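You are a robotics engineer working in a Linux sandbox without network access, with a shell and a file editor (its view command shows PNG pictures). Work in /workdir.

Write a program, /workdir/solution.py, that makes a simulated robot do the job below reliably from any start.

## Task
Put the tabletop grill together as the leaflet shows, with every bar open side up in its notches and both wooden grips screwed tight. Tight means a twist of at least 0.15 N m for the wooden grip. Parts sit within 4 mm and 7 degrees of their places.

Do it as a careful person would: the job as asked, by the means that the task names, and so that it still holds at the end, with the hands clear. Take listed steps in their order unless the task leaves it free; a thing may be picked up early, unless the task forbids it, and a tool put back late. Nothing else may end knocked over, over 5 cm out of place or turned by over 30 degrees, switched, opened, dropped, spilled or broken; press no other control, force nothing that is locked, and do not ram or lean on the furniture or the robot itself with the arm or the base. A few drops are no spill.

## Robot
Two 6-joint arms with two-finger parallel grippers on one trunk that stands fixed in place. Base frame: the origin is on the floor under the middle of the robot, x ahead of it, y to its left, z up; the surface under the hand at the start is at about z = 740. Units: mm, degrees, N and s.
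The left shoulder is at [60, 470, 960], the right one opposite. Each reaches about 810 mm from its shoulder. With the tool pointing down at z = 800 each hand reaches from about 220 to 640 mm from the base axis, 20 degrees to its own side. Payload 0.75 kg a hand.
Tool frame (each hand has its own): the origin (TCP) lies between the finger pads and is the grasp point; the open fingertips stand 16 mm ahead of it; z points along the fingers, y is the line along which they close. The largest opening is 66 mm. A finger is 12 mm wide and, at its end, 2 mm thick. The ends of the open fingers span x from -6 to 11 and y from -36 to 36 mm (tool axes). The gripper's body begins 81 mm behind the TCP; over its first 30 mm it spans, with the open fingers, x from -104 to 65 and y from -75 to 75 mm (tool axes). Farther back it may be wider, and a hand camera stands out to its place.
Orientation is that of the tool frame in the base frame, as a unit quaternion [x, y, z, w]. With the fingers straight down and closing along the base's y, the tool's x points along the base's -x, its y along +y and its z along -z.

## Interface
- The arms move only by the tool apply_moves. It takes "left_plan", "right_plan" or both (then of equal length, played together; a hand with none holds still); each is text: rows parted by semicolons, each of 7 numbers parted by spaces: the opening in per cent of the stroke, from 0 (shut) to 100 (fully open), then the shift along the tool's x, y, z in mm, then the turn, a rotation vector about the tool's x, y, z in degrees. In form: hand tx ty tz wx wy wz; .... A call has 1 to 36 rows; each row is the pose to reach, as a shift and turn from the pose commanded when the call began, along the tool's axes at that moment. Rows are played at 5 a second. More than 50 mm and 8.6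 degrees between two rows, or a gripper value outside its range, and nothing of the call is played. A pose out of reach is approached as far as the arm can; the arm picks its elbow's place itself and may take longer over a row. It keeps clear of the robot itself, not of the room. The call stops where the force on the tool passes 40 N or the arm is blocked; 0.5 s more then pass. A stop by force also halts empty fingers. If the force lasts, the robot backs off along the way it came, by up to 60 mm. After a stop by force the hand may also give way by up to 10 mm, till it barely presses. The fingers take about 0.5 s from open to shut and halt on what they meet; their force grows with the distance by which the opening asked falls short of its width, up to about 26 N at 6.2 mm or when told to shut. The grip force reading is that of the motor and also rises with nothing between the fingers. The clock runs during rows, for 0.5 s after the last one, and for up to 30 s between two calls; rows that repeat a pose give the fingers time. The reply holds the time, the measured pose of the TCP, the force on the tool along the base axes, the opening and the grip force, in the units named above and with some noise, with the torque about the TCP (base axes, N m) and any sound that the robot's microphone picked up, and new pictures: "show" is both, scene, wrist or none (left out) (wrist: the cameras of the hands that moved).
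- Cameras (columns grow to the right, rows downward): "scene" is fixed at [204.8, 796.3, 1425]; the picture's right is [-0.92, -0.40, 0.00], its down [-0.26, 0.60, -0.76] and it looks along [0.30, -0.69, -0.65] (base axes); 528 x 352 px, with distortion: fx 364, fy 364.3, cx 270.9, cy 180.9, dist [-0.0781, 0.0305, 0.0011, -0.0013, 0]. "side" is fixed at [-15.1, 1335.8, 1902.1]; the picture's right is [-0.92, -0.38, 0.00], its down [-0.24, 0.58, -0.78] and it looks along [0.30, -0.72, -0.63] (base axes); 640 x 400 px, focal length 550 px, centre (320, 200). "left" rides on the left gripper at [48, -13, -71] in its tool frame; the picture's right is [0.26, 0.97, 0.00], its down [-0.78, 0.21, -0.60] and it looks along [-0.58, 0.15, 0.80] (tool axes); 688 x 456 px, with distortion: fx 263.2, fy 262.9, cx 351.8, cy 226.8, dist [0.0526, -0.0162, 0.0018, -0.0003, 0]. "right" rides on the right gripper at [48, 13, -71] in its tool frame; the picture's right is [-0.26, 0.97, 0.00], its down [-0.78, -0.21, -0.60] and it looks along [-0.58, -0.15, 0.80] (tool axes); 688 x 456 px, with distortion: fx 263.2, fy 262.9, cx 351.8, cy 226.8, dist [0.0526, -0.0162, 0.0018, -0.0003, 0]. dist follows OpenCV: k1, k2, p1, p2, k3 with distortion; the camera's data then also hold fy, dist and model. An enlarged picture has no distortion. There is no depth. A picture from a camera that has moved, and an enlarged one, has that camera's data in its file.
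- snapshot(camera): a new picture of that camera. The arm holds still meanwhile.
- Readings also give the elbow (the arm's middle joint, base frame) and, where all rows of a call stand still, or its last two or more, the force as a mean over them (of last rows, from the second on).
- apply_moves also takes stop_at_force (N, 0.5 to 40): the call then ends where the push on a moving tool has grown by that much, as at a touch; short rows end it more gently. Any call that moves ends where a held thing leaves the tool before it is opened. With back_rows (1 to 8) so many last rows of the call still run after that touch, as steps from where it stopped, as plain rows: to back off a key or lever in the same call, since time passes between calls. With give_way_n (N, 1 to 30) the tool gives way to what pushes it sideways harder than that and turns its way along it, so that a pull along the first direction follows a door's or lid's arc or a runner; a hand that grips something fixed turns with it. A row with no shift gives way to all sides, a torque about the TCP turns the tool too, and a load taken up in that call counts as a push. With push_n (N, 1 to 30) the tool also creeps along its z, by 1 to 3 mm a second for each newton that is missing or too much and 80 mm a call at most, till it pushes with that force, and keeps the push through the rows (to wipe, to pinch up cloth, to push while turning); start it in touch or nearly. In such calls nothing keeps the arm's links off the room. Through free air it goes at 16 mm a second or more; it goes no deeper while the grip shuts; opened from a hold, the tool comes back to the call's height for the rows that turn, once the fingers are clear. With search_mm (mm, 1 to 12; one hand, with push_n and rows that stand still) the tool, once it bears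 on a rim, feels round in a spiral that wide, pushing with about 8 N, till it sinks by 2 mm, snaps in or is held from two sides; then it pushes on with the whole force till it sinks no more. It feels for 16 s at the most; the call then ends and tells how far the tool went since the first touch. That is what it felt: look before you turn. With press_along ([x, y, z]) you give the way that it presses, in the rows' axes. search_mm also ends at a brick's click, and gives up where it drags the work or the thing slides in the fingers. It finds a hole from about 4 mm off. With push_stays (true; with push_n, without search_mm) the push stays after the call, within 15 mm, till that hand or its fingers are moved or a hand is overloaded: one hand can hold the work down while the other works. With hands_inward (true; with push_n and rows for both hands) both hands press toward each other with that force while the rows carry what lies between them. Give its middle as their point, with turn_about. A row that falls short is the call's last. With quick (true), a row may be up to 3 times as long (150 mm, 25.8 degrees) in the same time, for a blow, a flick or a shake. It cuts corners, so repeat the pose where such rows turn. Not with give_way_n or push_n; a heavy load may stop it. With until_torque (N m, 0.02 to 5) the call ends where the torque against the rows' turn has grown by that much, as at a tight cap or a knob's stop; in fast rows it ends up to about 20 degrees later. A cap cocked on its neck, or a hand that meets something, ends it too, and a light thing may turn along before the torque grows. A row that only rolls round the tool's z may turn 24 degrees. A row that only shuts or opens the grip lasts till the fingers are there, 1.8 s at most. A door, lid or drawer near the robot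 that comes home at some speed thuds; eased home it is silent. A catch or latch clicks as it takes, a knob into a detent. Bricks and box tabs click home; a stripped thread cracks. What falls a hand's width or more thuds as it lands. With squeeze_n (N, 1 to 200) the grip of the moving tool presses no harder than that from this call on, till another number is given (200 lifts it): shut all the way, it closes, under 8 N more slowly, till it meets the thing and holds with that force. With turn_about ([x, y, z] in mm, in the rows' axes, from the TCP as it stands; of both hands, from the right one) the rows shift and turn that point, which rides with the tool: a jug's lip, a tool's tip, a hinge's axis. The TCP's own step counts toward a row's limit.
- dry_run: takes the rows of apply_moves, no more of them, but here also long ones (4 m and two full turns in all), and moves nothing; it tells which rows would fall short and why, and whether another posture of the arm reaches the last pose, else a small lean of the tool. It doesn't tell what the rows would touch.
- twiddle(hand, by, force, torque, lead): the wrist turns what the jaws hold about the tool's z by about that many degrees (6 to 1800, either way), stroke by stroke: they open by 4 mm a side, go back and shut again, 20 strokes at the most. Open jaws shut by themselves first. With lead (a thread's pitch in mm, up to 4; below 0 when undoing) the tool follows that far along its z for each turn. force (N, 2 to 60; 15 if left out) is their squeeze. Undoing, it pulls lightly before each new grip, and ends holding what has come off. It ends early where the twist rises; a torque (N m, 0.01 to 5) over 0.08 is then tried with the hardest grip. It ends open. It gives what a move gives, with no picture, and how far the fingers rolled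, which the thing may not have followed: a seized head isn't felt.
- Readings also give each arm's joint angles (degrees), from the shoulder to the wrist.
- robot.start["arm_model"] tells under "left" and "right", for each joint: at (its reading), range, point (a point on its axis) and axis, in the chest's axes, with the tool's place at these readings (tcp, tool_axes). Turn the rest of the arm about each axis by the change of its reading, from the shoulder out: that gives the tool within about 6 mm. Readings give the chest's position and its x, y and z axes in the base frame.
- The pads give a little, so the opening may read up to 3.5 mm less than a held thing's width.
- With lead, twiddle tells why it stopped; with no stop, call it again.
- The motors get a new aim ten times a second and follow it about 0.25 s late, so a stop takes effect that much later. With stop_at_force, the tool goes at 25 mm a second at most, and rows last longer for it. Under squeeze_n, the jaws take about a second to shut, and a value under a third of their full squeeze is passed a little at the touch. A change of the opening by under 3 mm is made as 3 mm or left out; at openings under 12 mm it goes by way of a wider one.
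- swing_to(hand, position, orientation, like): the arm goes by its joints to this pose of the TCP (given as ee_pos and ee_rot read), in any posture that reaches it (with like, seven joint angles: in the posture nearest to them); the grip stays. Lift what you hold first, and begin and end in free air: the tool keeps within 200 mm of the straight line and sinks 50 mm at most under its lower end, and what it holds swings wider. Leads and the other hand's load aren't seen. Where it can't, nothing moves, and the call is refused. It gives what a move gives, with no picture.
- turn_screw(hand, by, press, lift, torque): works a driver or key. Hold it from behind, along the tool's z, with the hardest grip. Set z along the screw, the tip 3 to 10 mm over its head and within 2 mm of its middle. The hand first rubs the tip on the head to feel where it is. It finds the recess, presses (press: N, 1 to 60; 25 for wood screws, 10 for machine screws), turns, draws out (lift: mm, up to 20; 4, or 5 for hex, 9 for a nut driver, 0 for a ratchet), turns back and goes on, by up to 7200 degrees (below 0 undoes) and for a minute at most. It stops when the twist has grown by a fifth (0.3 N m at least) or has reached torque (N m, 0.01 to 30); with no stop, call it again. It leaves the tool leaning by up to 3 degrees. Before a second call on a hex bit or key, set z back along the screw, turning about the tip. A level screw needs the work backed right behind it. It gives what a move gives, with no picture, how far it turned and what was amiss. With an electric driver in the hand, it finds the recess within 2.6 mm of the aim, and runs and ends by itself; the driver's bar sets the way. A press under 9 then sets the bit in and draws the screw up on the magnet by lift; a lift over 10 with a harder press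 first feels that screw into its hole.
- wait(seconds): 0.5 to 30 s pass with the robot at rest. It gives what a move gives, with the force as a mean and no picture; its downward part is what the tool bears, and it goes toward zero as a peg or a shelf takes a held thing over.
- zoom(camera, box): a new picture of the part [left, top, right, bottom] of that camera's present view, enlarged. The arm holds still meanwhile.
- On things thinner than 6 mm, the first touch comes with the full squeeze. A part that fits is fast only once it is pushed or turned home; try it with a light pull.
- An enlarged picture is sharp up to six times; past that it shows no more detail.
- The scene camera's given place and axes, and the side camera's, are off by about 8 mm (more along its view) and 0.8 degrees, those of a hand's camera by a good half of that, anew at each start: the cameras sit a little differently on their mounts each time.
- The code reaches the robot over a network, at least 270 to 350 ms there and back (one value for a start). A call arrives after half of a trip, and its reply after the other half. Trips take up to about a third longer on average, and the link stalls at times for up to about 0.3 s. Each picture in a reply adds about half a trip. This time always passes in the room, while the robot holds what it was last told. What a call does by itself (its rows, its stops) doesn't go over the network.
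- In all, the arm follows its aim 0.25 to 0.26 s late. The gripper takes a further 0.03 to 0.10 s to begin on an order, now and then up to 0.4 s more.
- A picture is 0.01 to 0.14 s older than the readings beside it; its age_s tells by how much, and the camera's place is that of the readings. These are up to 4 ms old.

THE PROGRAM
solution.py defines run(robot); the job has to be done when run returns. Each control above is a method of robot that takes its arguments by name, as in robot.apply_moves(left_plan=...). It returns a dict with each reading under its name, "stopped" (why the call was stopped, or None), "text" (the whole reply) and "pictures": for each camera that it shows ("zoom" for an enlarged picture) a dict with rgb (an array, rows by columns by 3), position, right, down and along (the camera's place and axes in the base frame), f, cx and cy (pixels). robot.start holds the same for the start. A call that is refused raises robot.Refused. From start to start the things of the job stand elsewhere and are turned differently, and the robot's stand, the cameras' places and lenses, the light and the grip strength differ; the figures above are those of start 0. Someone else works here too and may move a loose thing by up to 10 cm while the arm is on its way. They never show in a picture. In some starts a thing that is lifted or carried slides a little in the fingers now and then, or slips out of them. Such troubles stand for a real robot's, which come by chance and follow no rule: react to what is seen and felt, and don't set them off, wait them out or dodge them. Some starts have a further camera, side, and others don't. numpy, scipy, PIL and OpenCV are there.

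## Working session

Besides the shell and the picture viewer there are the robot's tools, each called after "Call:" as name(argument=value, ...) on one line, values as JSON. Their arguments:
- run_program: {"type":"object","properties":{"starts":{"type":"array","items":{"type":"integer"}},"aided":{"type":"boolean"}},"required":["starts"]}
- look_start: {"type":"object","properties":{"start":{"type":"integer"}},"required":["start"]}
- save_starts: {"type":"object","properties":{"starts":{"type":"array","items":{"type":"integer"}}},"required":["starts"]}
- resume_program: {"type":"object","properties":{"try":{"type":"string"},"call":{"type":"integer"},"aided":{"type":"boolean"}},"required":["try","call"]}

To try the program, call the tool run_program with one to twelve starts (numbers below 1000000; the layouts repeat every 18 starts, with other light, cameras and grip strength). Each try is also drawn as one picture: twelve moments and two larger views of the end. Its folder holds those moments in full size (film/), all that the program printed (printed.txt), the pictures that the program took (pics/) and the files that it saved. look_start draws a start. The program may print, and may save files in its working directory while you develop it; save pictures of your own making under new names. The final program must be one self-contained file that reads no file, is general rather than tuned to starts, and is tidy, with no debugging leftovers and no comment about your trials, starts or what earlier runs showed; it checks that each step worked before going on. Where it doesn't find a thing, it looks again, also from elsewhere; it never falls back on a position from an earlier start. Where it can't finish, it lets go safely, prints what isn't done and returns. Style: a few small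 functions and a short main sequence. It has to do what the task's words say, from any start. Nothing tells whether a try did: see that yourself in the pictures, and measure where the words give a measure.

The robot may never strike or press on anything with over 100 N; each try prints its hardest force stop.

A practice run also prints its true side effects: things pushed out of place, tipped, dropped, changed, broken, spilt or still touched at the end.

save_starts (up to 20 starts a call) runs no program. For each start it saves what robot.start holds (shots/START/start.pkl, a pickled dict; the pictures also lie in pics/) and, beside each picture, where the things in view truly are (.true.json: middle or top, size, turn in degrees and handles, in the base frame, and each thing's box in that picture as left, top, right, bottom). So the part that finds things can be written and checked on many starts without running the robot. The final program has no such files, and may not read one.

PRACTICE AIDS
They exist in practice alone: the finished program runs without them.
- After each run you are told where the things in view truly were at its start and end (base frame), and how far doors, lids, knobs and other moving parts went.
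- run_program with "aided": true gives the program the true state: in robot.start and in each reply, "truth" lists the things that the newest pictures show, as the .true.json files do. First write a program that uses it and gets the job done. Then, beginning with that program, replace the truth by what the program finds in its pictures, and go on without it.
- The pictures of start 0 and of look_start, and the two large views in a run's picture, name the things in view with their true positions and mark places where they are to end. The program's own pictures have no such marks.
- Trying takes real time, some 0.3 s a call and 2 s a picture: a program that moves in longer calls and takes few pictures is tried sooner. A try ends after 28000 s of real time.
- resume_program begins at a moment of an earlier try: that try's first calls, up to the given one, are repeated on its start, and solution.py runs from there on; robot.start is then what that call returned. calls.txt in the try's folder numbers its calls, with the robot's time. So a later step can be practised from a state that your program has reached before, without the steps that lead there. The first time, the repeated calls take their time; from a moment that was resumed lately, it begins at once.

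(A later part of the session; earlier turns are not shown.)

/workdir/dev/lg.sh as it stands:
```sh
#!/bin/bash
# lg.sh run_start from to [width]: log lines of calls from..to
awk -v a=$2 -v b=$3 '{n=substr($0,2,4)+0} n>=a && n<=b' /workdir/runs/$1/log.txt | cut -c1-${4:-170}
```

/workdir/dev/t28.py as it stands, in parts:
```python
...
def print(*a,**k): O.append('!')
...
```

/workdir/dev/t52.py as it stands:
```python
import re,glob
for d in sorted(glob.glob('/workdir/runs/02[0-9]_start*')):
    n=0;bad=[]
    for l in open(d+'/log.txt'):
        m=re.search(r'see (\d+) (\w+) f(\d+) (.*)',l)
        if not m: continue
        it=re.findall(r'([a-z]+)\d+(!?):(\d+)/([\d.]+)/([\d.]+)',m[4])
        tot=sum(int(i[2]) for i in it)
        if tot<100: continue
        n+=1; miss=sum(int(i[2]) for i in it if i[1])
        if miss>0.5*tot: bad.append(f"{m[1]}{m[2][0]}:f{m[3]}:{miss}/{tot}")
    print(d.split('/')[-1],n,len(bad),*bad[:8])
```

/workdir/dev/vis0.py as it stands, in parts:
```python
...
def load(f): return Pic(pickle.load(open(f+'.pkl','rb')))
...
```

```bash
cd /workdir && grep -vE "  see |    move|nudge|  held|  text|  roll|relocated|let_go|  hunt|FOUND" runs/025_start72/log.txt | cut -c1-160 | head -150
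```

```text
[  26    49] FIND pan3 (np.float64(505.05171672455333), np.float64(-253.93483157938033))
[  26    49] FIND cup4 (np.float64(505.05171672455333), np.float64(-253.93483157938033))
[  26    49] FIND gutter5 (np.float64(505.05171672455333), np.float64(-253.93483157938033))
[  29    84] VERIFY pan3 [ 438.39 -312.53  748.02] 1.0
[  35   100] verified True c=[ 438.  -312.7  766.8] yaw=-6.2 tilt=0.2
[  35   100] VERIFY cup4 [ 566.15 -322.69  747.95] 1.0
[  41   117] verified True c=[ 566.  -322.5  765.4] yaw=-15.2 tilt=0.1
[  41   117] VERIFY gutter5 [ 506.26 -241.31  747.95] 1.0
[  47   137] verified True c=[ 506.3 -240.8  756.4] yaw=-6.2 tilt=0.0
[  47   137] left [ 0.12  0.09 -0.43  1.29 -1.08  0.63  0.02  0.03 -0.   -1.02 -0.26 -0.67 -0.08  0.42  0.35 -1.65 -4.22 -6.27]
[  47   137] right [ 0.14 -0.2   0.27 -1.85  0.49 -1.57 -0.12  0.08  0.   -0.83  0.8   0.86  0.13  0.09  0.1   1.19 -3.58 13.88]
[  47   137] edge 293.05058961465977
[  47   137] DRAG [  0. -53.] [519.25  29.44] -177.1 to [490.76 107.36] -173.2
[  69   185] DRAGGED [489.88 109.07] -174.0 short 271.2131981699212
[  69   185] DRAG [ 75. -53.] [489.88 109.07] -174.0 to [467.47  57.45] -156.6
[  88   217] DRAGGED [467.47  56.49] -158.7 short 227.1586544633634
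[  88   217] DRAG [-75. -53.] [467.47  56.49] -158.7 to [431.5   49.78] -150.1
[ 109   251] DRAGGED [426.27  41.7 ] -149.5 short 181.70339582789597
[ 109   251] DRAG [-75. -53.] [426.27  41.7 ] -149.5 to [411.11  63.24] -142.7
[ 130   284] DRAGGED [408.79  60.07] -143.4 short 128.54909601304882
[ 130   284] DRAG [-120.5  -12.5] [408.79  60.07] -143.4 to [383.44  89.84] -127.7
[ 149   318] DRAGGED [383.38  89.36] -129.5 short 142.8531263010462
[ 149   318] DRAG [120.5  47.5] [383.38  89.36] -129.5 to [427.04  95.7 ] -111.4
[ 162   347] STOPPED apply_moves stopped in row 1 (right hand): the force on the tool passed its limit at 40 N (the readings are from after the stop); the comma
[ 162   347] TROUBLE stopped in row 1 (right hand): the force on the tool passed its limit at 40 N (the readings are from after the stop); the commanded pose is
[ 170   362] DRAG [-120.5  -12.5] [431.25  94.35] -114.4 to [410.8   90.29] -106.7
[ 194   399] DRAGGED [411.27  86.79] -106.8 short 1.233771360032847
[ 194   399] DRAG [120.5  47.5] [411.27  86.79] -106.8 to [423.49  85.27] -101.5
[ 216   441] DRAGGED [425.23  86.18] -102.0 short 0.0
[ 216   441] route grip15 21.3 right [  0. -25.   0.  -2.   0. -29.] relay [412.  32. 790.] 1.0
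[ 216   441] route grip16 21.5 right [  0. -25.   0.  -2.   0. -29.] relay [417.  37. 790.] 1.0
[ 216   441] pick grip15 c=[ 619.6 -353.6  774. ] yaw=-6.1 tilt=0.2
[ 225   464] picked w 26.4 [ 0.   -0.24  0.   -0.7   0.   -0.34]
[ 225   464] lower grip15
[ 232   479] insert grip15 c=[410.6  30.2 815.2] yaw=55.2 tilt=0.9
[ 238   487] inserted -0.4 grip15 [ 0.46 -0.53  0.29  2.07  0.66 -0.39]
[ 245   495] PUT grip15 c=[412.   33.5 815. ] yaw=54.7 tilt=0.1
[ 245   495] route grip15 10.3 left [  0.  -0.   0.   4.   0. -37.] relay [427. 465. 740.] 1.0
[ 245   495] route grip16 22.1 right [  0. -25.   0.  -2.   0. -29.] relay [434.  72. 790.] 1.0
[ 245   495] pick grip15 c=[412.   33.5 815. ] yaw=54.7 tilt=0.1
[ 261   527] picked w 26.3 [0.   0.44 0.   0.23 0.   4.83]
[ 261   527] lower grip15
[ 268   543] insert grip15 c=[424.3 464.  771. ] yaw=3.8 tilt=1.9
[ 274   550] inserted 2.0 grip15 [-0.02 -0.59  0.    2.52 -0.53  1.97]
[ 281   559] PUT grip15 c=[425.2 462.5 765.5] yaw=3.4 tilt=0.3
[ 281   559] route grip15 0.6 left [  0.  -0.   0.   4.   0. -37.] goal
[ 281   559] route grip16 21.3 right [  0. -25.   0.  -2.   0. -29.] relay [430.  49. 790.] 1.0
[ 281   559] route grip16 11.6 right [  0. -25.   0.  -2.   0. -29.] relay [ 377. -217.  748.] 1.0
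[ 281   559] pick grip16 c=[ 625.1 -304.1  774. ] yaw=-6.2 tilt=0.1
[ 290   581] picked w 26.5 [ 0.    0.01  0.    0.08  0.   -1.43]
[ 290   581] lower grip16
[ 297   596] insert grip16 c=[ 372.7 -217.4  778.3] yaw=113.0 tilt=0.2
[ 303   604] inserted -0.6 grip16 [-0.28 -0.06 -0.32  0.83 -1.96 -0.6 ]
[ 310   612] PUT grip16 c=[ 377.6 -216.6  773.7] yaw=113.0 tilt=0.3
[ 310   612] route grip16 0.5 right [  0.  -0.   0.   4.   0. -37.] goal
[ 310   612] route cup4 4.8 right [  0. -36.   0.  -3.   0. -21.] goal
[ 310   612] route pan3 4.9 right [  0.  32.   0.   0.   0. -22.] goal
[ 310   612] pick pan3 c=[ 437.3 -312.4  767.2] yaw=-6.3 tilt=0.1
[ 319   629] picked w 5.7 [ 0.   -0.34  0.   -0.02  0.   -1.98]
[ 319   629] lower pan3
[ 322   641] DROPPING pan3 c=[473.  -33.  885.8] yaw=-76.6 tilt=14.1
[ 325   645]    truth coal pan [467.0, -84.0, 824.0] -73.0 42
[ 325   645] TROUBLE dropped for practice
[ 328   651] FIND pan3 (np.float64(477.44396159772384), np.float64(-34.61796949979554))
[ 332   656] VERIFY pan3 [463.15 -72.67 820.49] 0.73
[ 338   670] verified True c=[465.6 -87.9 824.2] yaw=106.1 tilt=41.9
[ 338   670] route pan3 6.0 right [  0.  32.   0.   0.   0. -22.] goal
[ 338   670] pick pan3 c=[465.6 -87.9 824.2] yaw=106.1 tilt=41.9
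[ 346   687] picked w 5.7 [ 0.    0.17  0.    0.11  0.   -0.85]
[ 346   687] lower pan3
[ 353   706] insert pan3 c=[440.   81.9 816.5] yaw=-101.6 tilt=1.3 seat0 [-0.8  -1.07  0.28  2.06 -2.26  7.73]
[ 361   716] inserted -0.5 pan3 [ 0.2   0.55  0.02 -1.65  0.93 -0.54]
[ 368   724] PUT pan3 c=[442.9  84.4 808.4] yaw=-101.9 tilt=0.2 seat0 [-0.23  0.08 -0.01 -1.48  0.3  -0.35]
[ 368   724] INSPECT
[ 374   735] route cup4 4.8 right [  0. -36.   0.  -3.   0. -21.] goal
[ 374   735] pick cup4 c=[ 565.2 -322.9  765.4] yaw=-15.3 tilt=0.2
[ 383   751] picked w 30.9 [ 0.    0.03  0.    0.18  0.   -0.36]
[ 383   751] lower cup4
[ 384   754] DROPPING cup4 c=[ 541.7 -134.7  854.6] yaw=-11.8 tilt=1.1
[ 387   759]    truth grease cup [542.0, -123.0, 757.0] -73.0 0
[ 387   759] TROUBLE dropped for practice
[ 390   765] FIND cup4 (np.float64(542.5518356948029), np.float64(-133.49396037644613))
[ 394   772] VERIFY cup4 [ 541.07 -126.77  740.01] 1.0
[ 401   789] verified True c=[ 540.9 -126.4  757.2] yaw=169.8 tilt=0.2
[ 401   789] route cup4 9.7 right [  0. -36.   0.  -3.   0. -21.] goal
[ 401   789] pick cup4 c=[ 540.9 -126.4  757.2] yaw=169.8 tilt=0.2
[ 413   812] picked w 33.3 [0.   0.26 0.   1.55 0.   0.53]
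[ 413   812] lower cup4
[ 420   826] insert cup4 c=[346.7 100.5 787.5] yaw=18.4 tilt=0.3 seat0 [ 0.04  0.28  0.24 -2.43 -1.88 11.54]
[ 425   832] inserted 0.9 cup4 [-0.17 -0.12  0.13  0.41 -0.38  0.91]
[ 432   841] PUT cup4 c=[349.  102.6 776.4] yaw=18.2 tilt=0.2 seat0 [-0.11  0.15  0.01  0.49 -0.68  0.39]
[ 432   841] INSPECT
[ 438   853] route gutter5 3.1 right [  0. -16.   0.  20.  10.  -7.] goal
[ 438   853] pick gutter5 c=[ 505.7 -241.8  756.5] yaw=-6.3 tilt=0.2
[ 449   872] picked w 1.1 [ 0.    0.15  0.    0.51  0.   -0.55]
[ 449   872] lower gutter5
[ 451   879] DROPPING gutter5 c=[403.2  49.8 887.9] yaw=94.3 tilt=6.0
[ 454   883]    truth grease gutter [391.0, 55.0, 826.0] -92.0 88
[ 454   883] TROUBLE dropped for practice
[ 457   889] FIND gutter5 (np.float64(405.1391751186337), np.float64(51.602233741824634))
[ 460   893] VERIFY gutter5 [389.94  55.39 841.93] -0.97
[ 468   914] verified True c=[389.8  53.2 827.7] yaw=88.4 tilt=89.8 seat0 [ 88.    18.23  -2.19 -41.73 -34.23   9.34]
[ 468   914] route gutter5 13.6 left [  0.  16.   0. -40.  10.  -7.] goal
[ 468   914] pick gutter5 c=[389.8  53.2 827.7] yaw=88.4 tilt=89.8 seat0 [ 88.    18.23  -2.19 -41.73 -34.23   9.34]
[ 471   934] TROUBLE no room for the grasp
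[ 471   934] route gutter5 14.2 right [  0.  40.   0. -40. -10.  -9.] goal
[ 471   934] pick gutter5 c=[391.8  51.6 827.3] yaw=86.5 tilt=89.8 seat0 [ 88.24  17.1   -4.02 -42.67 -36.43   8.96]
[ 488   969] TROUBLE the fingers shut to 0.0 mm on the grease gutter
[ 488   969] FIND gutter5 (np.float64(383.8514090643369), np.float64(52.90912314426539))
[ 491   974] VERIFY gutter5 [386.93  57.33 830.72] -0.98
[ 497   988] verified True c=[385.1  56.6 825.8] yaw=81.3 tilt=87.8 seat0 [ 86.82  13.81  -8.47 -38.46 -28.78   7.23]
[ 497   988] route gutter5 13.7 right [  0. -40.   0.  20.  10.  -9.] goal
[ 497   988] pick gutter5 c=[385.1  56.6 825.8] yaw=81.3 tilt=87.8 seat0 [ 86.82  13.81  -8.47 -38.46 -28.78   7.23]
[ 512  1027] TROUBLE the fingers shut to 0.0 mm on the grease gutter
[ 512  1027] FIND gutter5 (np.float64(376.91425225387263), np.float64(58.02129432276902))
[ 515  1031] VERIFY gutter5 [379.06  57.41 840.9 ] -1.0
[ 521  1047] verified True c=[379.   60.9 825.8] yaw=77.0 tilt=88.2 seat0 [ 87.88  10.2  -11.76 -34.97 -21.8    7.25]
[ 521  1047] route gutter5 12.9 right [  0.  40.   0. -20. -10.  -9.] goal
[ 521  1047] pick gutter5 c=[379.   60.9 825.8] yaw=77.0 tilt=88.2 seat0 [ 87.88  10.2  -11.76 -34.97 -21.8    7.25]
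[ 535  1083] picked w 3.4 [ 0.   -1.14  0.   -5.12  0.    5.37]
[ 535  1083] lower gutter5
[ 536  1085] STOPPED apply_moves stopped in row 4 (right hand): the held thing left the tool; the commanded pose is now the measured one
[ 536  1085] TROUBLE stopped in row 4 (right hand): the held thing left the tool; the commanded pose is now the measured one
[ 539  1090] FIND gutter5 (np.float64(381.4311822013764), np.float64(57.57666303994019))
[ 556  1131] VERIFY gutter5 [ 175.4  -135.16  750.97] 0.01
[ 562  1146] verified False lost
[ 568  1165] VERIFY gutter5 [752.49 194.37 751.  ] -0.0
[ 574  1179] verified True c=[749.  223.2 750.5] yaw=-91.5 tilt=89.4
[ 574  1179] route gutter5 9.9 left [  0.  16.   0. -20. -10.  -7.] goal
[ 574  1179] pick gutter5 c=[749.  223.2 750.5] yaw=-91.5 tilt=89.4
[ 579  1193] TROUBLE the grease gutter has moved
[ 579  1193] route gutter5 9.7 left [  0.  16.   0.   0. -10.  -7.] goal
[ 579  1193] pick gutter5 c=[748.9 227.9 750.7] yaw=-89.8 tilt=104.8
[ 595  1216] TROUBLE the fingers shut to 0.0 mm on the grease gutter
[ 595  1216] FIND gutter5 (np.float64(757.2346099812132), np.float64(227.67349008918015))
[ 598  1220] VERIFY gutter5 [762.75 229.63 750.96] 0.0
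[ 604  1235] verified True c=[760.4 222.1 750.3] yaw=-92.7 tilt=89.6
[ 604  1235] route gutter5 inf left [  0. -40.   0.  40. -10.  -9.] goal
[ 604  1235] TROUBLE no grease gutter can be brought to its place
[ 604  1235] route gutter5 inf left [  0. -40.   0.  40. -10.  -9.] goal
[ 604  1235] TROUBLE no grease gutter can be brought to its place
[ 604  1235] INSPECT
[ 610  1255] INSPECT
[ 616  1264] INSPECT
[ 622  1275] route bearer6 9.6 right [  0.  32.   0. -30.   0. -22.] goal
[ 622  1275] route bearer7 9.5 right [  0.  32.   0. -30.   0. -22.] goal
[ 622  1275] pick bearer7 c=[ 514.5 -162.5  767. ] yaw=-6.3 tilt=0.1
[ 632  1294] picked w 3.9 [ 0.   -0.19  0.    0.31  0.   -0.25]
[ 632  1294] lower bearer7
[ 641  1322] insert bearer7 c=[487.7  71.4 848.5] yaw=-101.8 tilt=1.4 seat0 [-0.72 -1.21  0.07  2.94 -3.39 17.93]
```

```bash
cd /workdir && sed -i 's/^    n=0;bad=\[\]/    n=0;bad=[]\n    if not glob.glob(d+"\/log.txt"): continue/' dev/t52.py && python3 dev/t52.py | tail -16; ls runs/025_start73/ | grep -v "^v0" ; ls runs/025_start73/pics | tail -5; for s in 82 87; do grep -n "left the tool" -B8 -A3 runs/025_start$s/log.txt | grep -v "text\|nudge\|  see" | cut -c1-170; done; python3 - <<'EOF'
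import pickle
s=pickle.load(open('/workdir/shots/75/start.pkl','rb'))
for j in s['arm_model']['right']['joints'] if 'joints' in s['arm_model']['right'] else s['arm_model']['right']: print(j)
EOF
```

```text
023_start54 168 16 117l:f788:227/283 201r:f275:353/658 249r:f900:190/298 284r:f275:428/580 410l:f488:946/1758 774r:f927:561/738 806r:f971:466/583 863r:f979:450/576
023_start57 120 1 374r:f649:104/171
023_start60 134 1 944l:f890:435/738
023_start63 107 1 324l:f684:446/877
023_start64 132 1 124r:f275:1074/1929
023_start68 139 1 857l:f1024:245/245
023_start69 125 3 76r:f275:1515/2290 106r:f275:1136/2228 314r:f275:1672/2698
023_start71 130 4 209r:f275:1450/1901 266r:f275:384/693 268l:f687:121/173 289l:f650:387/723
025_start72 174 4 243r:f275:786/1545 397r:f669:196/380 577l:f275:274/318 579l:f360:274/274
025_start73 142 3 817r:f1091:618/656 842l:f658:323/373 945r:f965:298/423
025_start75 101 1 39r:f619:133/239
025_start77 111 2 177r:f979:243/307 193r:f974:304/304
025_start81 134 0
025_start82 130 1 126r:f275:1206/2017
025_start85 137 0
025_start87 123 0
calls.txt
drags.pkl
film
film.png
log.txt
moves.pkl
pics
printed.txt
solution.py
954_zoom.png
958_zoom.json
958_zoom.png
999_left.json
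999_left.png
423-[ 353   700]     move right 8 err [-0.57 -2.18  1.58] 0.42 dq [-0.29 -0.61  0.78  0.33 -0.57 -0.45] F [1.6, 1.0, 4.3] w 66.1
425-[ 356   704]     move right 4 err [-0.63  0.07  1.21] 0.13 dq [ 0.08 -0.24  0.21 -0.14 -0.03  0.23] F [-10.1, -6.2, 2.6] w 18.0
429-[ 360   708] picked w 3.4 [ 0.    0.06  0.   -0.71  0.   -1.04]
430-[ 360   708] lower bearer7
431:[ 361   711] STOPPED apply_moves stopped in row 5 (right hand): the held thing left the tool; the commanded pose is now the measured one
433:[ 361   711] TROUBLE stopped in row 5 (right hand): the held thing left the tool; the commanded pose is now the measured one
434-[ 363   715]     move right 6 err [-1.29  0.38 -4.58] 0.50 dq [ 0.02  0.44  0.09  0.3  -0.14 -0.22] F [11.5, 6.7, -4.1] w 7.9
435-[ 364   717]     move right 4 err [-2.52  0.55 -5.44] 0.87 dq [ 0.08  0.42  0.26  0.42 -0.01 -0.45] F [0.2, 0.0, -6.2] w 66.1
436-[ 364   717] FIND bearer7 (np.float64(545.5327581656188), np.float64(-200.87203287910737))
677-[ 445   957] picked w 15.3 [0.   0.4  0.   1.14 0.   0.52]
678-[ 445   957] lower bar12
679:[ 446   959] STOPPED apply_moves stopped in row 6 (left hand): the held thing left the tool; the commanded pose is now the measured one
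681:[ 446   959] TROUBLE stopped in row 6 (left hand): the held thing left the tool; the commanded pose is now the measured one
684-[ 448   963]     move left 6 err [-2.06 -1.83 -1.65] 0.52 dq [ 0.32  0.16  0.05  0.07  0.22 -0.04] F [10.6, -3.2, -4.3] w 8.1
at
range
point
axis
slides
tcp
tool_axes
```

```bash
cd /workdir && python3 - <<'EOF'
import pickle
s=pickle.load(open('/workdir/shots/75/start.pkl','rb'))
print(s['arm_model']['right']['range'])
EOF
for s in 82:340:420 87:425:480; do IFS=: read a b c <<< "$s"; dev/lg.sh 025_start$a $b $c 170 | grep -v "text\|  see\|  move\|relocated\|let_go" | head -60; echo; done; grep -h "STOPPED.*left the tool" runs/01[0-9]_*/log.txt runs/02*/log.txt | wc -l;  grep "STOPPED.*left the tool" runs/01[0-9]_*/log.txt runs/02*/log.txt | cut -c1-110
```

```text
[[-175.0, 175.0], [-104.0, 70.0], [0.0, 0.0], [2.0, 178.0], [-175.0, 175.0], [-105.0, 126.0], [-175.0, 175.0]]
[ 346   683]   hunt gutter5 2 c=[373.3  63.1 826.6] yaw=92.5 tilt=0.4 seat0 [-0.39  0.04 -0.05  0.71 -0.35  0.08]
[ 346   683] PUT gutter5 c=[373.3  63.1 826.6] yaw=92.5 tilt=0.4 seat0 [-0.39  0.04 -0.05  0.71 -0.35  0.08]
[ 346   683] INSPECT
[ 352   694] route bearer6 18.6 right [  0. -16.   0.  30.   0. -15.] relay [411.  64. 812.] 1.0
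[ 352   694] route bearer7 18.6 right [  0. -16.   0.  30.   0. -15.] relay [411.  64. 812.] 1.0
[ 352   694] pick bearer7 c=[ 546.  -199.4  767.1] yaw=3.5 tilt=0.2
[ 357   705]     nudge right moved [  4.77   0.98 -13.34] err [ 0.76  0.81 -0.28] max 1.2 elbow 85 F [-10.4, -6.0, 3.7]
[ 358   706]     nudge right moved [ 3.64 -0.79 -8.26] err [ 1.56 -0.01  1.86] max 1.6 elbow 85 F [-6.4, -3.8, 3.1]
[ 359   707]     nudge right moved [  0.07  -0.72 -10.33] err [-0.54 -0.88 -1.08] max 1.1 elbow 85 F [-11.0, -7.0, 2.6]
[ 360   708] picked w 3.4 [ 0.    0.06  0.   -0.71  0.   -1.04]
[ 360   708] lower bearer7
[ 361   711] STOPPED apply_moves stopped in row 5 (right hand): the held thing left the tool; the commanded pose is now the measured one
[ 361   711] TROUBLE stopped in row 5 (right hand): the held thing left the tool; the commanded pose is now the measured one
[ 364   717] FIND bearer7 (np.float64(545.5327581656188), np.float64(-200.87203287910737))
[ 368   722]   hunt bearer7 3 c=[ 543.6 -200.7  766.2] yaw=3.6 tilt=0.8
[ 368   722] route bearer6 18.6 right [  0. -16.   0.  30.   0. -15.] relay [411.  64. 812.] 1.0
[ 368   722] route bearer7 20.4 right [  0.  40.   0. -30.   0. -23.] goal
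[ 368   722] pick bearer6 c=[ 543.9 -161.5  767. ] yaw=3.5 tilt=0.1
[ 373   732]     nudge right moved [  3.36   0.38 -13.23] err [-0.09 -0.45  0.61] max 0.6 elbow 80 F [-10.5, -7.3, 3.0]
[ 374   734]     nudge right moved [  2.39  -0.51 -12.13] err [-0.77 -1.   -1.18] max 1.5 elbow 79 F [-8.9, -6.5, 4.1]
[ 375   735]     nudge right moved [ 2.24  1.57 -5.19] err [-0.51  0.37  1.07] max 0.8 elbow 79 F [-9.5, -8.4, 3.7]
[ 376   736] picked w 3.6 [0.   0.42 0.   0.43 0.   0.7 ]
[ 376   736] lower bearer6
[ 380   744]     held bearer6 [-0.07  0.31  0.01  0.41 -0.03  0.55] c=[409.1  62.4 858.6] yaw=92.7 tilt=0.2 seat1 [ 0.26  0.01  0.13 -1.75  1.79 28.08] sd [0.57 2.31 0.47
[ 384   755]     held bearer6 [-0.08  0.02  0.02  0.3  -0.03  0.99] c=[408.   61.9 854.2] yaw=92.7 tilt=0.5 seat1 [ 0.54  0.04  0.12 -2.22  3.02 23.7 ] sd [0.42 0.29 0.3 
[ 384   755] insert bearer6 c=[408.   61.9 854.2] yaw=92.7 tilt=0.5 seat1 [ 0.54  0.04  0.12 -2.22  3.02 23.7 ]
[ 385   758]     nudge right moved [4.69 1.57 1.97] err [ 2.27 -0.87  1.86] max 2.5 elbow 42 F [-14.6, -18.9, -3.8]
[ 386   759]     nudge right moved [-1.93  3.09 -0.81] err [0.28 2.52 1.34] max 2.6 elbow 42 F [-0.8, -3.4, 0.6]
[ 387   760]     nudge right moved [ 0.65 -3.57 -4.39] err [ 0.41 -1.31 -3.29] max 1.4 elbow 42 F [-12.4, -17.0, -3.1]
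[ 388   761]     nudge right moved [-1.43  0.86  2.91] err [-0.49 -0.48 -0.42] max 0.9 elbow 43 F [14.3, 17.0, -4.2]
[ 389   762]     nudge right moved [ 0.8  -0.35 -2.99] err [ 0.46 -0.64  1.68] max 1.1 elbow 44 F [4.0, 5.1, 1.3]
[ 390   763]     nudge right moved [ 0.21 -0.45 -3.25] err [ 0.46 -1.02  1.32] max 1.6 elbow 44 F [-13.7, -18.5, -3.2]
[ 391   764]     nudge right moved [-1.03  1.71 -3.78] err [-0.63  0.4   0.46] max 1.3 elbow 44 F [-12.4, -16.3, -1.7]
[ 392   765]     nudge right moved [ 0.41 -0.06 -4.55] err [-0.36  0.42 -0.43] max 0.6 elbow 44 F [-7.9, -8.9, -0.8]
[ 393   766]     nudge right moved [ 1.    0.46 -3.61] err [0.62 0.99 0.96] max 1.2 elbow 44 F [-3.1, -3.3, 0.3]
[ 394   767]     nudge right moved [-0.22 -0.43 -4.82] err [ 0.77  0.6  -1.28] max 1.1 elbow 46 F [17.0, 19.8, -5.0]
[ 395   768]     nudge right moved [-0.19 -0.05 -0.23] err [0.46 0.96 4.66] max 1.2 elbow 46 F [-1.9, -2.5, 2.7]
[ 395   768] inserted 0.6 bearer6 [-0.01 -0.85 -0.16  0.93 -0.5   0.63]
[ 402   776]   hunt bearer6 2 c=[410.9  64.5 830.6] yaw=92.6 tilt=0.6 seat1 [ 0.59 -0.18  0.04  0.33 -0.02  0.07]
[ 402   776] PUT bearer6 c=[410.9  64.5 830.6] yaw=92.6 tilt=0.6 seat1 [ 0.59 -0.18  0.04  0.33 -0.02  0.07]
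[ 402   776] route bearer6 3.9 left [  0. -16.   0.   0.   0. -15.] goal
[ 402   776] route bearer7 20.3 right [  0.  40.   0. -30.   0. -23.] goal
[ 402   776] pick bearer6 c=[410.9  64.5 830.6] yaw=92.6 tilt=0.6 seat1 [ 0.59 -0.18  0.04  0.33 -0.02  0.07]
[ 408   794]     nudge left moved [ 4.22 -3.91  7.61] err [ 0.01 -0.79  0.01] max 0.9 elbow 80 F [-10.1, 9.3, 0.5]
[ 409   795]     nudge left moved [  1.04  -2.7  -13.19] err [ 1.36 -0.22 -1.3 ] max 1.5 elbow 81 F [2.1, -1.2, 5.3]
[ 410   796]     nudge left moved [-0.35 -3.85 -8.13] err [ 0.88 -1.08  0.93] max 1.5 elbow 81 F [-8.4, 9.6, 0.7]
[ 411   797]     nudge left moved [-0.2  -2.94 -7.1 ] err [ 0.59 -1.85  1.22] max 2.0 elbow 80 F [-8.4, 9.2, 1.1]
[ 412   798]     nudge left moved [-2.88  2.44 -3.56] err [-2.53  0.7  -2.38] max 2.7 elbow 80 F [-2.1, 0.5, 2.5]
[ 413   799]     nudge left moved [3.81 0.62 3.52] err [1.3  1.25 1.16] max 1.8 elbow 80 F [-10.2, 9.4, 0.5]
[ 414   800]     nudge left moved [ 0.16 -0.45 -4.13] err [ 1.6   0.74 -2.95] max 1.8 elbow 80 F [3.4, -2.7, 3.3]
[ 415   801]     nudge left moved [-2.15 -0.97  5.86] err [-0.36 -0.2   2.9 ] max 0.5 elbow 81 F [10.8, -10.4, -2.3]
[ 416   802] picked w 3.8 [0.   0.13 0.   1.08 0.   2.6 ]
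[ 416   802] lower bearer6
[ 417   804] DROPPING bearer6 c=[445.8  64.5 871.9] yaw=-87.7 tilt=1.7 seat1 [-1.35  1.06 -0.28  0.98 34.59 41.42]
[ 420   808]    truth notched bearer [445.0, 68.0, 845.0] 92.0 0
[ 420   808]    truth notched bearer [541.0, -199.0, 766.0] 3.0 0
[ 420   808] TROUBLE dropped for practice

[ 430   897]   hunt bar14 14 c=[557.  453.1 745.7] yaw=-8.9 tilt=61.4
[ 430   897] verified True c=[557.  453.1 745.7] yaw=-8.9 tilt=61.4
[ 430   897] route bar8 17.5 left [  0.  16.   0. -30.   0. -10.] relay [440. -36. 840.] 1.0
[ 430   897] route bar9 15.6 left [  0.  32.   0. -15.   0. -11.] goal
[ 430   897] route bar10 15.9 left [  0.  32.   0. -15.   0. -11.] goal
[ 430   897] route bar11 16.2 left [  0. -16.   0.  15.   0. -10.] relay [446.  -6. 840.] 1.0
[ 430   897] route bar12 16.2 left [  0. -16.   0.  15.   0. -10.] relay [446.  -6. 840.] 1.0
[ 430   897] route bar13 17.0 left [  0.  24.   0.   0.   0. -10.] relay [440. -36. 840.] 1.0
[ 430   897] route bar14 35.4 left [  0.   8.   0. -20.   7. -10.] relay [446.  -6. 840.] 1.0
[ 430   897] pick bar9 c=[440.3 278.2 763.4] yaw=171.2 tilt=0.5
[ 433   924] TROUBLE no room for the grasp
[ 433   924] route bar8 17.1 left [  0.  24.   0.   0.   0. -10.] relay [440. -36. 840.] 1.0
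[ 433   924] route bar9 16.9 left [  0. -16.   0.  15.   0. -10.] relay [446.  -6. 840.] 1.0
[ 433   924] route bar10 16.8 left [  0. -16.   0.   0.   0. -10.] relay [446.  -6. 840.] 1.0
[ 433   924] route bar11 16.2 left [  0. -16.   0.  15.   0. -10.] relay [446.  -6. 840.] 1.0
[ 433   924] route bar12 16.2 left [  0. -16.   0.  15.   0. -10.] relay [446.  -6. 840.] 1.0
[ 433   924] route bar13 17.8 left [  0.  16.   0.   0.   0. -10.] relay [446.  -6. 840.] 1.0
[ 433   924] route bar14 35.0 left [  0.   8.   0. -20.   7. -10.] relay [446.  -6. 840.] 1.0
[ 433   924] pick bar12 c=[453.8 367.5 761.1] yaw=171.2 tilt=1.7
[ 438   949]     nudge left moved [-2.07 -3.39  2.49] err [-1.98 -2.56 -0.2 ] max 3.3 elbow 123 F [-8.2, 3.8, 1.9]
[ 439   950]     nudge left moved [-0.51  6.81 -1.71] err [-2.47  4.38 -1.91] max 5.2 elbow 124 F [3.3, -1.7, 2.9]
[ 440   951]     nudge left moved [ 4.7  -8.51  3.72] err [ 2.47 -4.4   1.88] max 5.1 elbow 123 F [-7.5, 3.5, 1.3]
[ 441   952]     nudge left moved [-2.5   8.43 -3.32] err [-0.16  4.16 -1.48] max 4.2 elbow 124 F [2.1, -1.4, 2.8]
[ 442   953]     nudge left moved [ 0.97 -2.43 -2.69] err [-0.8   1.55  2.45] max 1.9 elbow 124 F [1.4, -1.9, 5.0]
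[ 443   954]     nudge left moved [ 3.46 -2.62 -7.23] err [ 1.09 -1.15  0.97] max 1.7 elbow 124 F [-8.2, 1.5, 4.4]
[ 444   955]     nudge left moved [ 0.28  0.28 -4.52] err [ 0.14 -0.75  0.52] max 0.8 elbow 124 F [-7.5, 1.7, 4.5]
[ 445   957] picked w 15.3 [0.   0.4  0.   1.14 0.   0.52]
[ 445   957] lower bar12
[ 446   959] STOPPED apply_moves stopped in row 6 (left hand): the held thing left the tool; the commanded pose is now the measured one
[ 446   959] TROUBLE stopped in row 6 (left hand): the held thing left the tool; the commanded pose is now the measured one
[ 449   965] FIND bar12 (np.float64(481.67032142790924), np.float64(317.45727444406725))
[ 453   971]   hunt bar12 9 c=[453.4 367.8 760.8] yaw=171.2 tilt=0.8
[ 453   971] route bar8 17.5 left [  0.  16.   0. -30.   0. -10.] relay [440. -36. 840.] 1.0
[ 453   971] route bar9 16.9 left [  0. -16.   0.  15.   0. -10.] relay [446.  -6. 840.] 1.0
[ 453   971] route bar10 14.2 left [  0. -32.   0.  30.   0. -11.] goal
[ 453   971] route bar11 16.3 left [  0. -16.   0.  15.   0. -10.] relay [446.  -6. 840.] 1.0
[ 453   971] route bar12 18.4 left [  0. -16.   0.   0.   0. -10.] relay [446.  -6. 840.] 1.0
[ 453   971] route bar13 17.0 left [  0.  24.   0.   0.   0. -10.] relay [440. -36. 840.] 1.0
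[ 453   971] route bar14 35.2 left [  0.   8.   0. -20.   7. -10.] relay [446.  -6. 840.] 1.0
[ 453   971] pick bar10 c=[435.6 248.8 763.4] yaw=171.2 tilt=0.7
[ 458   995]     nudge left moved [-4.44 -7.64  0.11] err [-1.57 -4.74  1.99] max 5.2 elbow 132 F [-4.9, 5.7, 3.1]
[ 459   996]     nudge left moved [ 3.73  7.62 -2.62] err [ 2.08  3.14 -0.7 ] max 4.0 elbow 132 F [-5.8, 4.3, 3.5]
[ 460   997]     nudge left moved [-3.33 -6.53  0.81] err [-1.17 -3.51  0.16] max 3.9 elbow 132 F [-2.3, 2.8, 3.6]
[ 461   998]     nudge left moved [ 1.55  6.51 -0.8 ] err [ 0.31  3.31 -0.7 ] max 3.4 elbow 132 F [-3.8, 3.9, 3.0]
[ 462  1000]     nudge left moved [ 4.12 -2.76 -6.76] err [-0.44  0.86  0.26] max 1.0 elbow 131 F [-6.9, 4.4, 5.5]
[ 463  1001]     nudge left moved [ 3.8  -2.47 -7.38] err [-0.77 -1.18 -0.29] max 1.5 elbow 130 F [-7.3, 4.2, 4.7]
[ 464  1002]     nudge left moved [ 3.59  0.31 -4.64] err [-0.2  -0.35 -0.11] max 0.5 elbow 130 F [-6.7, 4.9, 4.8]
[ 465  1003] picked w 15.0 [ 0.   -0.19  0.    0.99  0.   -1.08]
[ 465  1003] lower bar10
[ 469  1012]     held bar10 [ 0.16 -0.3   0.25  1.44  0.17  1.73] c=[422.6 -93.4 852. ] yaw=-13.1 tilt=1.3 seat6 [ 0.81  1.01 -1.   -4.77  0.02  5.38] sd [0.7  0.97 0.36 
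[ 472  1019]     held bar10 [-0.03 -0.24  0.36  1.26 -0.06  0.27] c=[421.8 -93.2 853. ] yaw=-13.1 tilt=1.5 seat6 [ 1.14  1.04 -1.08 -5.57  0.11  6.36] sd [0.53 0.24 0.26 
[ 472  1019] insert bar10 c=[421.8 -93.2 853. ] yaw=-13.1 tilt=1.5 seat6 [ 1.14  1.04 -1.08 -5.57  0.11  6.36]
[ 473  1021]     nudge left moved [10.5   2.83  1.79] err [5.65 4.54 2.37] max 8.1 elbow 39 F [-4.2, 6.1, -1.2]
[ 474  1022]     nudge left moved [-9.32 -7.13  0.34] err [-3.74 -3.39  2.83] max 5.3 elbow 39 F [-3.1, 9.2, -0.5]
[ 475  1024]     nudge left moved [11.12  5.64  0.57] err [7.55 2.59 3.51] max 8.2 elbow 39 F [-4.9, 10.9, -1.1]
[ 476  1025]     nudge left moved [-11.63  -6.45  -0.76] err [-4.07 -4.24  2.88] max 6.2 elbow 39 F [3.8, -3.9, 0.9]
[ 477  1026]     nudge left moved [ 6.93  6.64 -2.65] err [2.43 3.1  1.14] max 4.4 elbow 39 F [-4.4, 8.8, 0.4]
[ 478  1027]     nudge left moved [-4.65 -5.05 -2.76] err [-1.73 -2.53  2.48] max 3.4 elbow 40 F [4.3, -7.3, 5.0]
[ 479  1028]     nudge left moved [ 3.31  2.91 -3.13] err [1.23 0.59 0.28] max 1.5 elbow 40 F [1.5, -5.5, 3.0]
[ 480  1030]     nudge left moved [-0.22 -0.81 -0.19] err [ 1.28 -0.29  3.75] max 1.3 elbow 40 F [0.6, 4.7, 3.5]

9
runs/017_start11/log.txt:[ 103   223] STOPPED apply_moves stopped in row 10 (right hand): the held thing left 
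runs/017_start11/log.txt:[ 129   258] STOPPED apply_moves stopped in row 2 (right hand): the held thing left t
runs/020_start51/log.txt:[1647  3900] STOPPED apply_moves stopped in row 10 (right hand): the held thing left 
runs/023_start57/log.txt:[ 151   317] STOPPED apply_moves stopped in row 12 (right hand): the held thing left 
runs/023_start64/log.txt:[ 638  1178] STOPPED apply_moves stopped in row 6 (left hand): the held thing left th
runs/025_start72/log.txt:[ 536  1085] STOPPED apply_moves stopped in row 4 (right hand): the held thing left t
runs/025_start72/log.txt:[1043  1910] STOPPED apply_moves stopped in row 5 (left hand): the held thing left th
runs/025_start82/log.txt:[ 361   711] STOPPED apply_moves stopped in row 5 (right hand): the held thing left t
runs/025_start87/log.txt:[ 446   959] STOPPED apply_moves stopped in row 6 (left hand): the held thing left th
```

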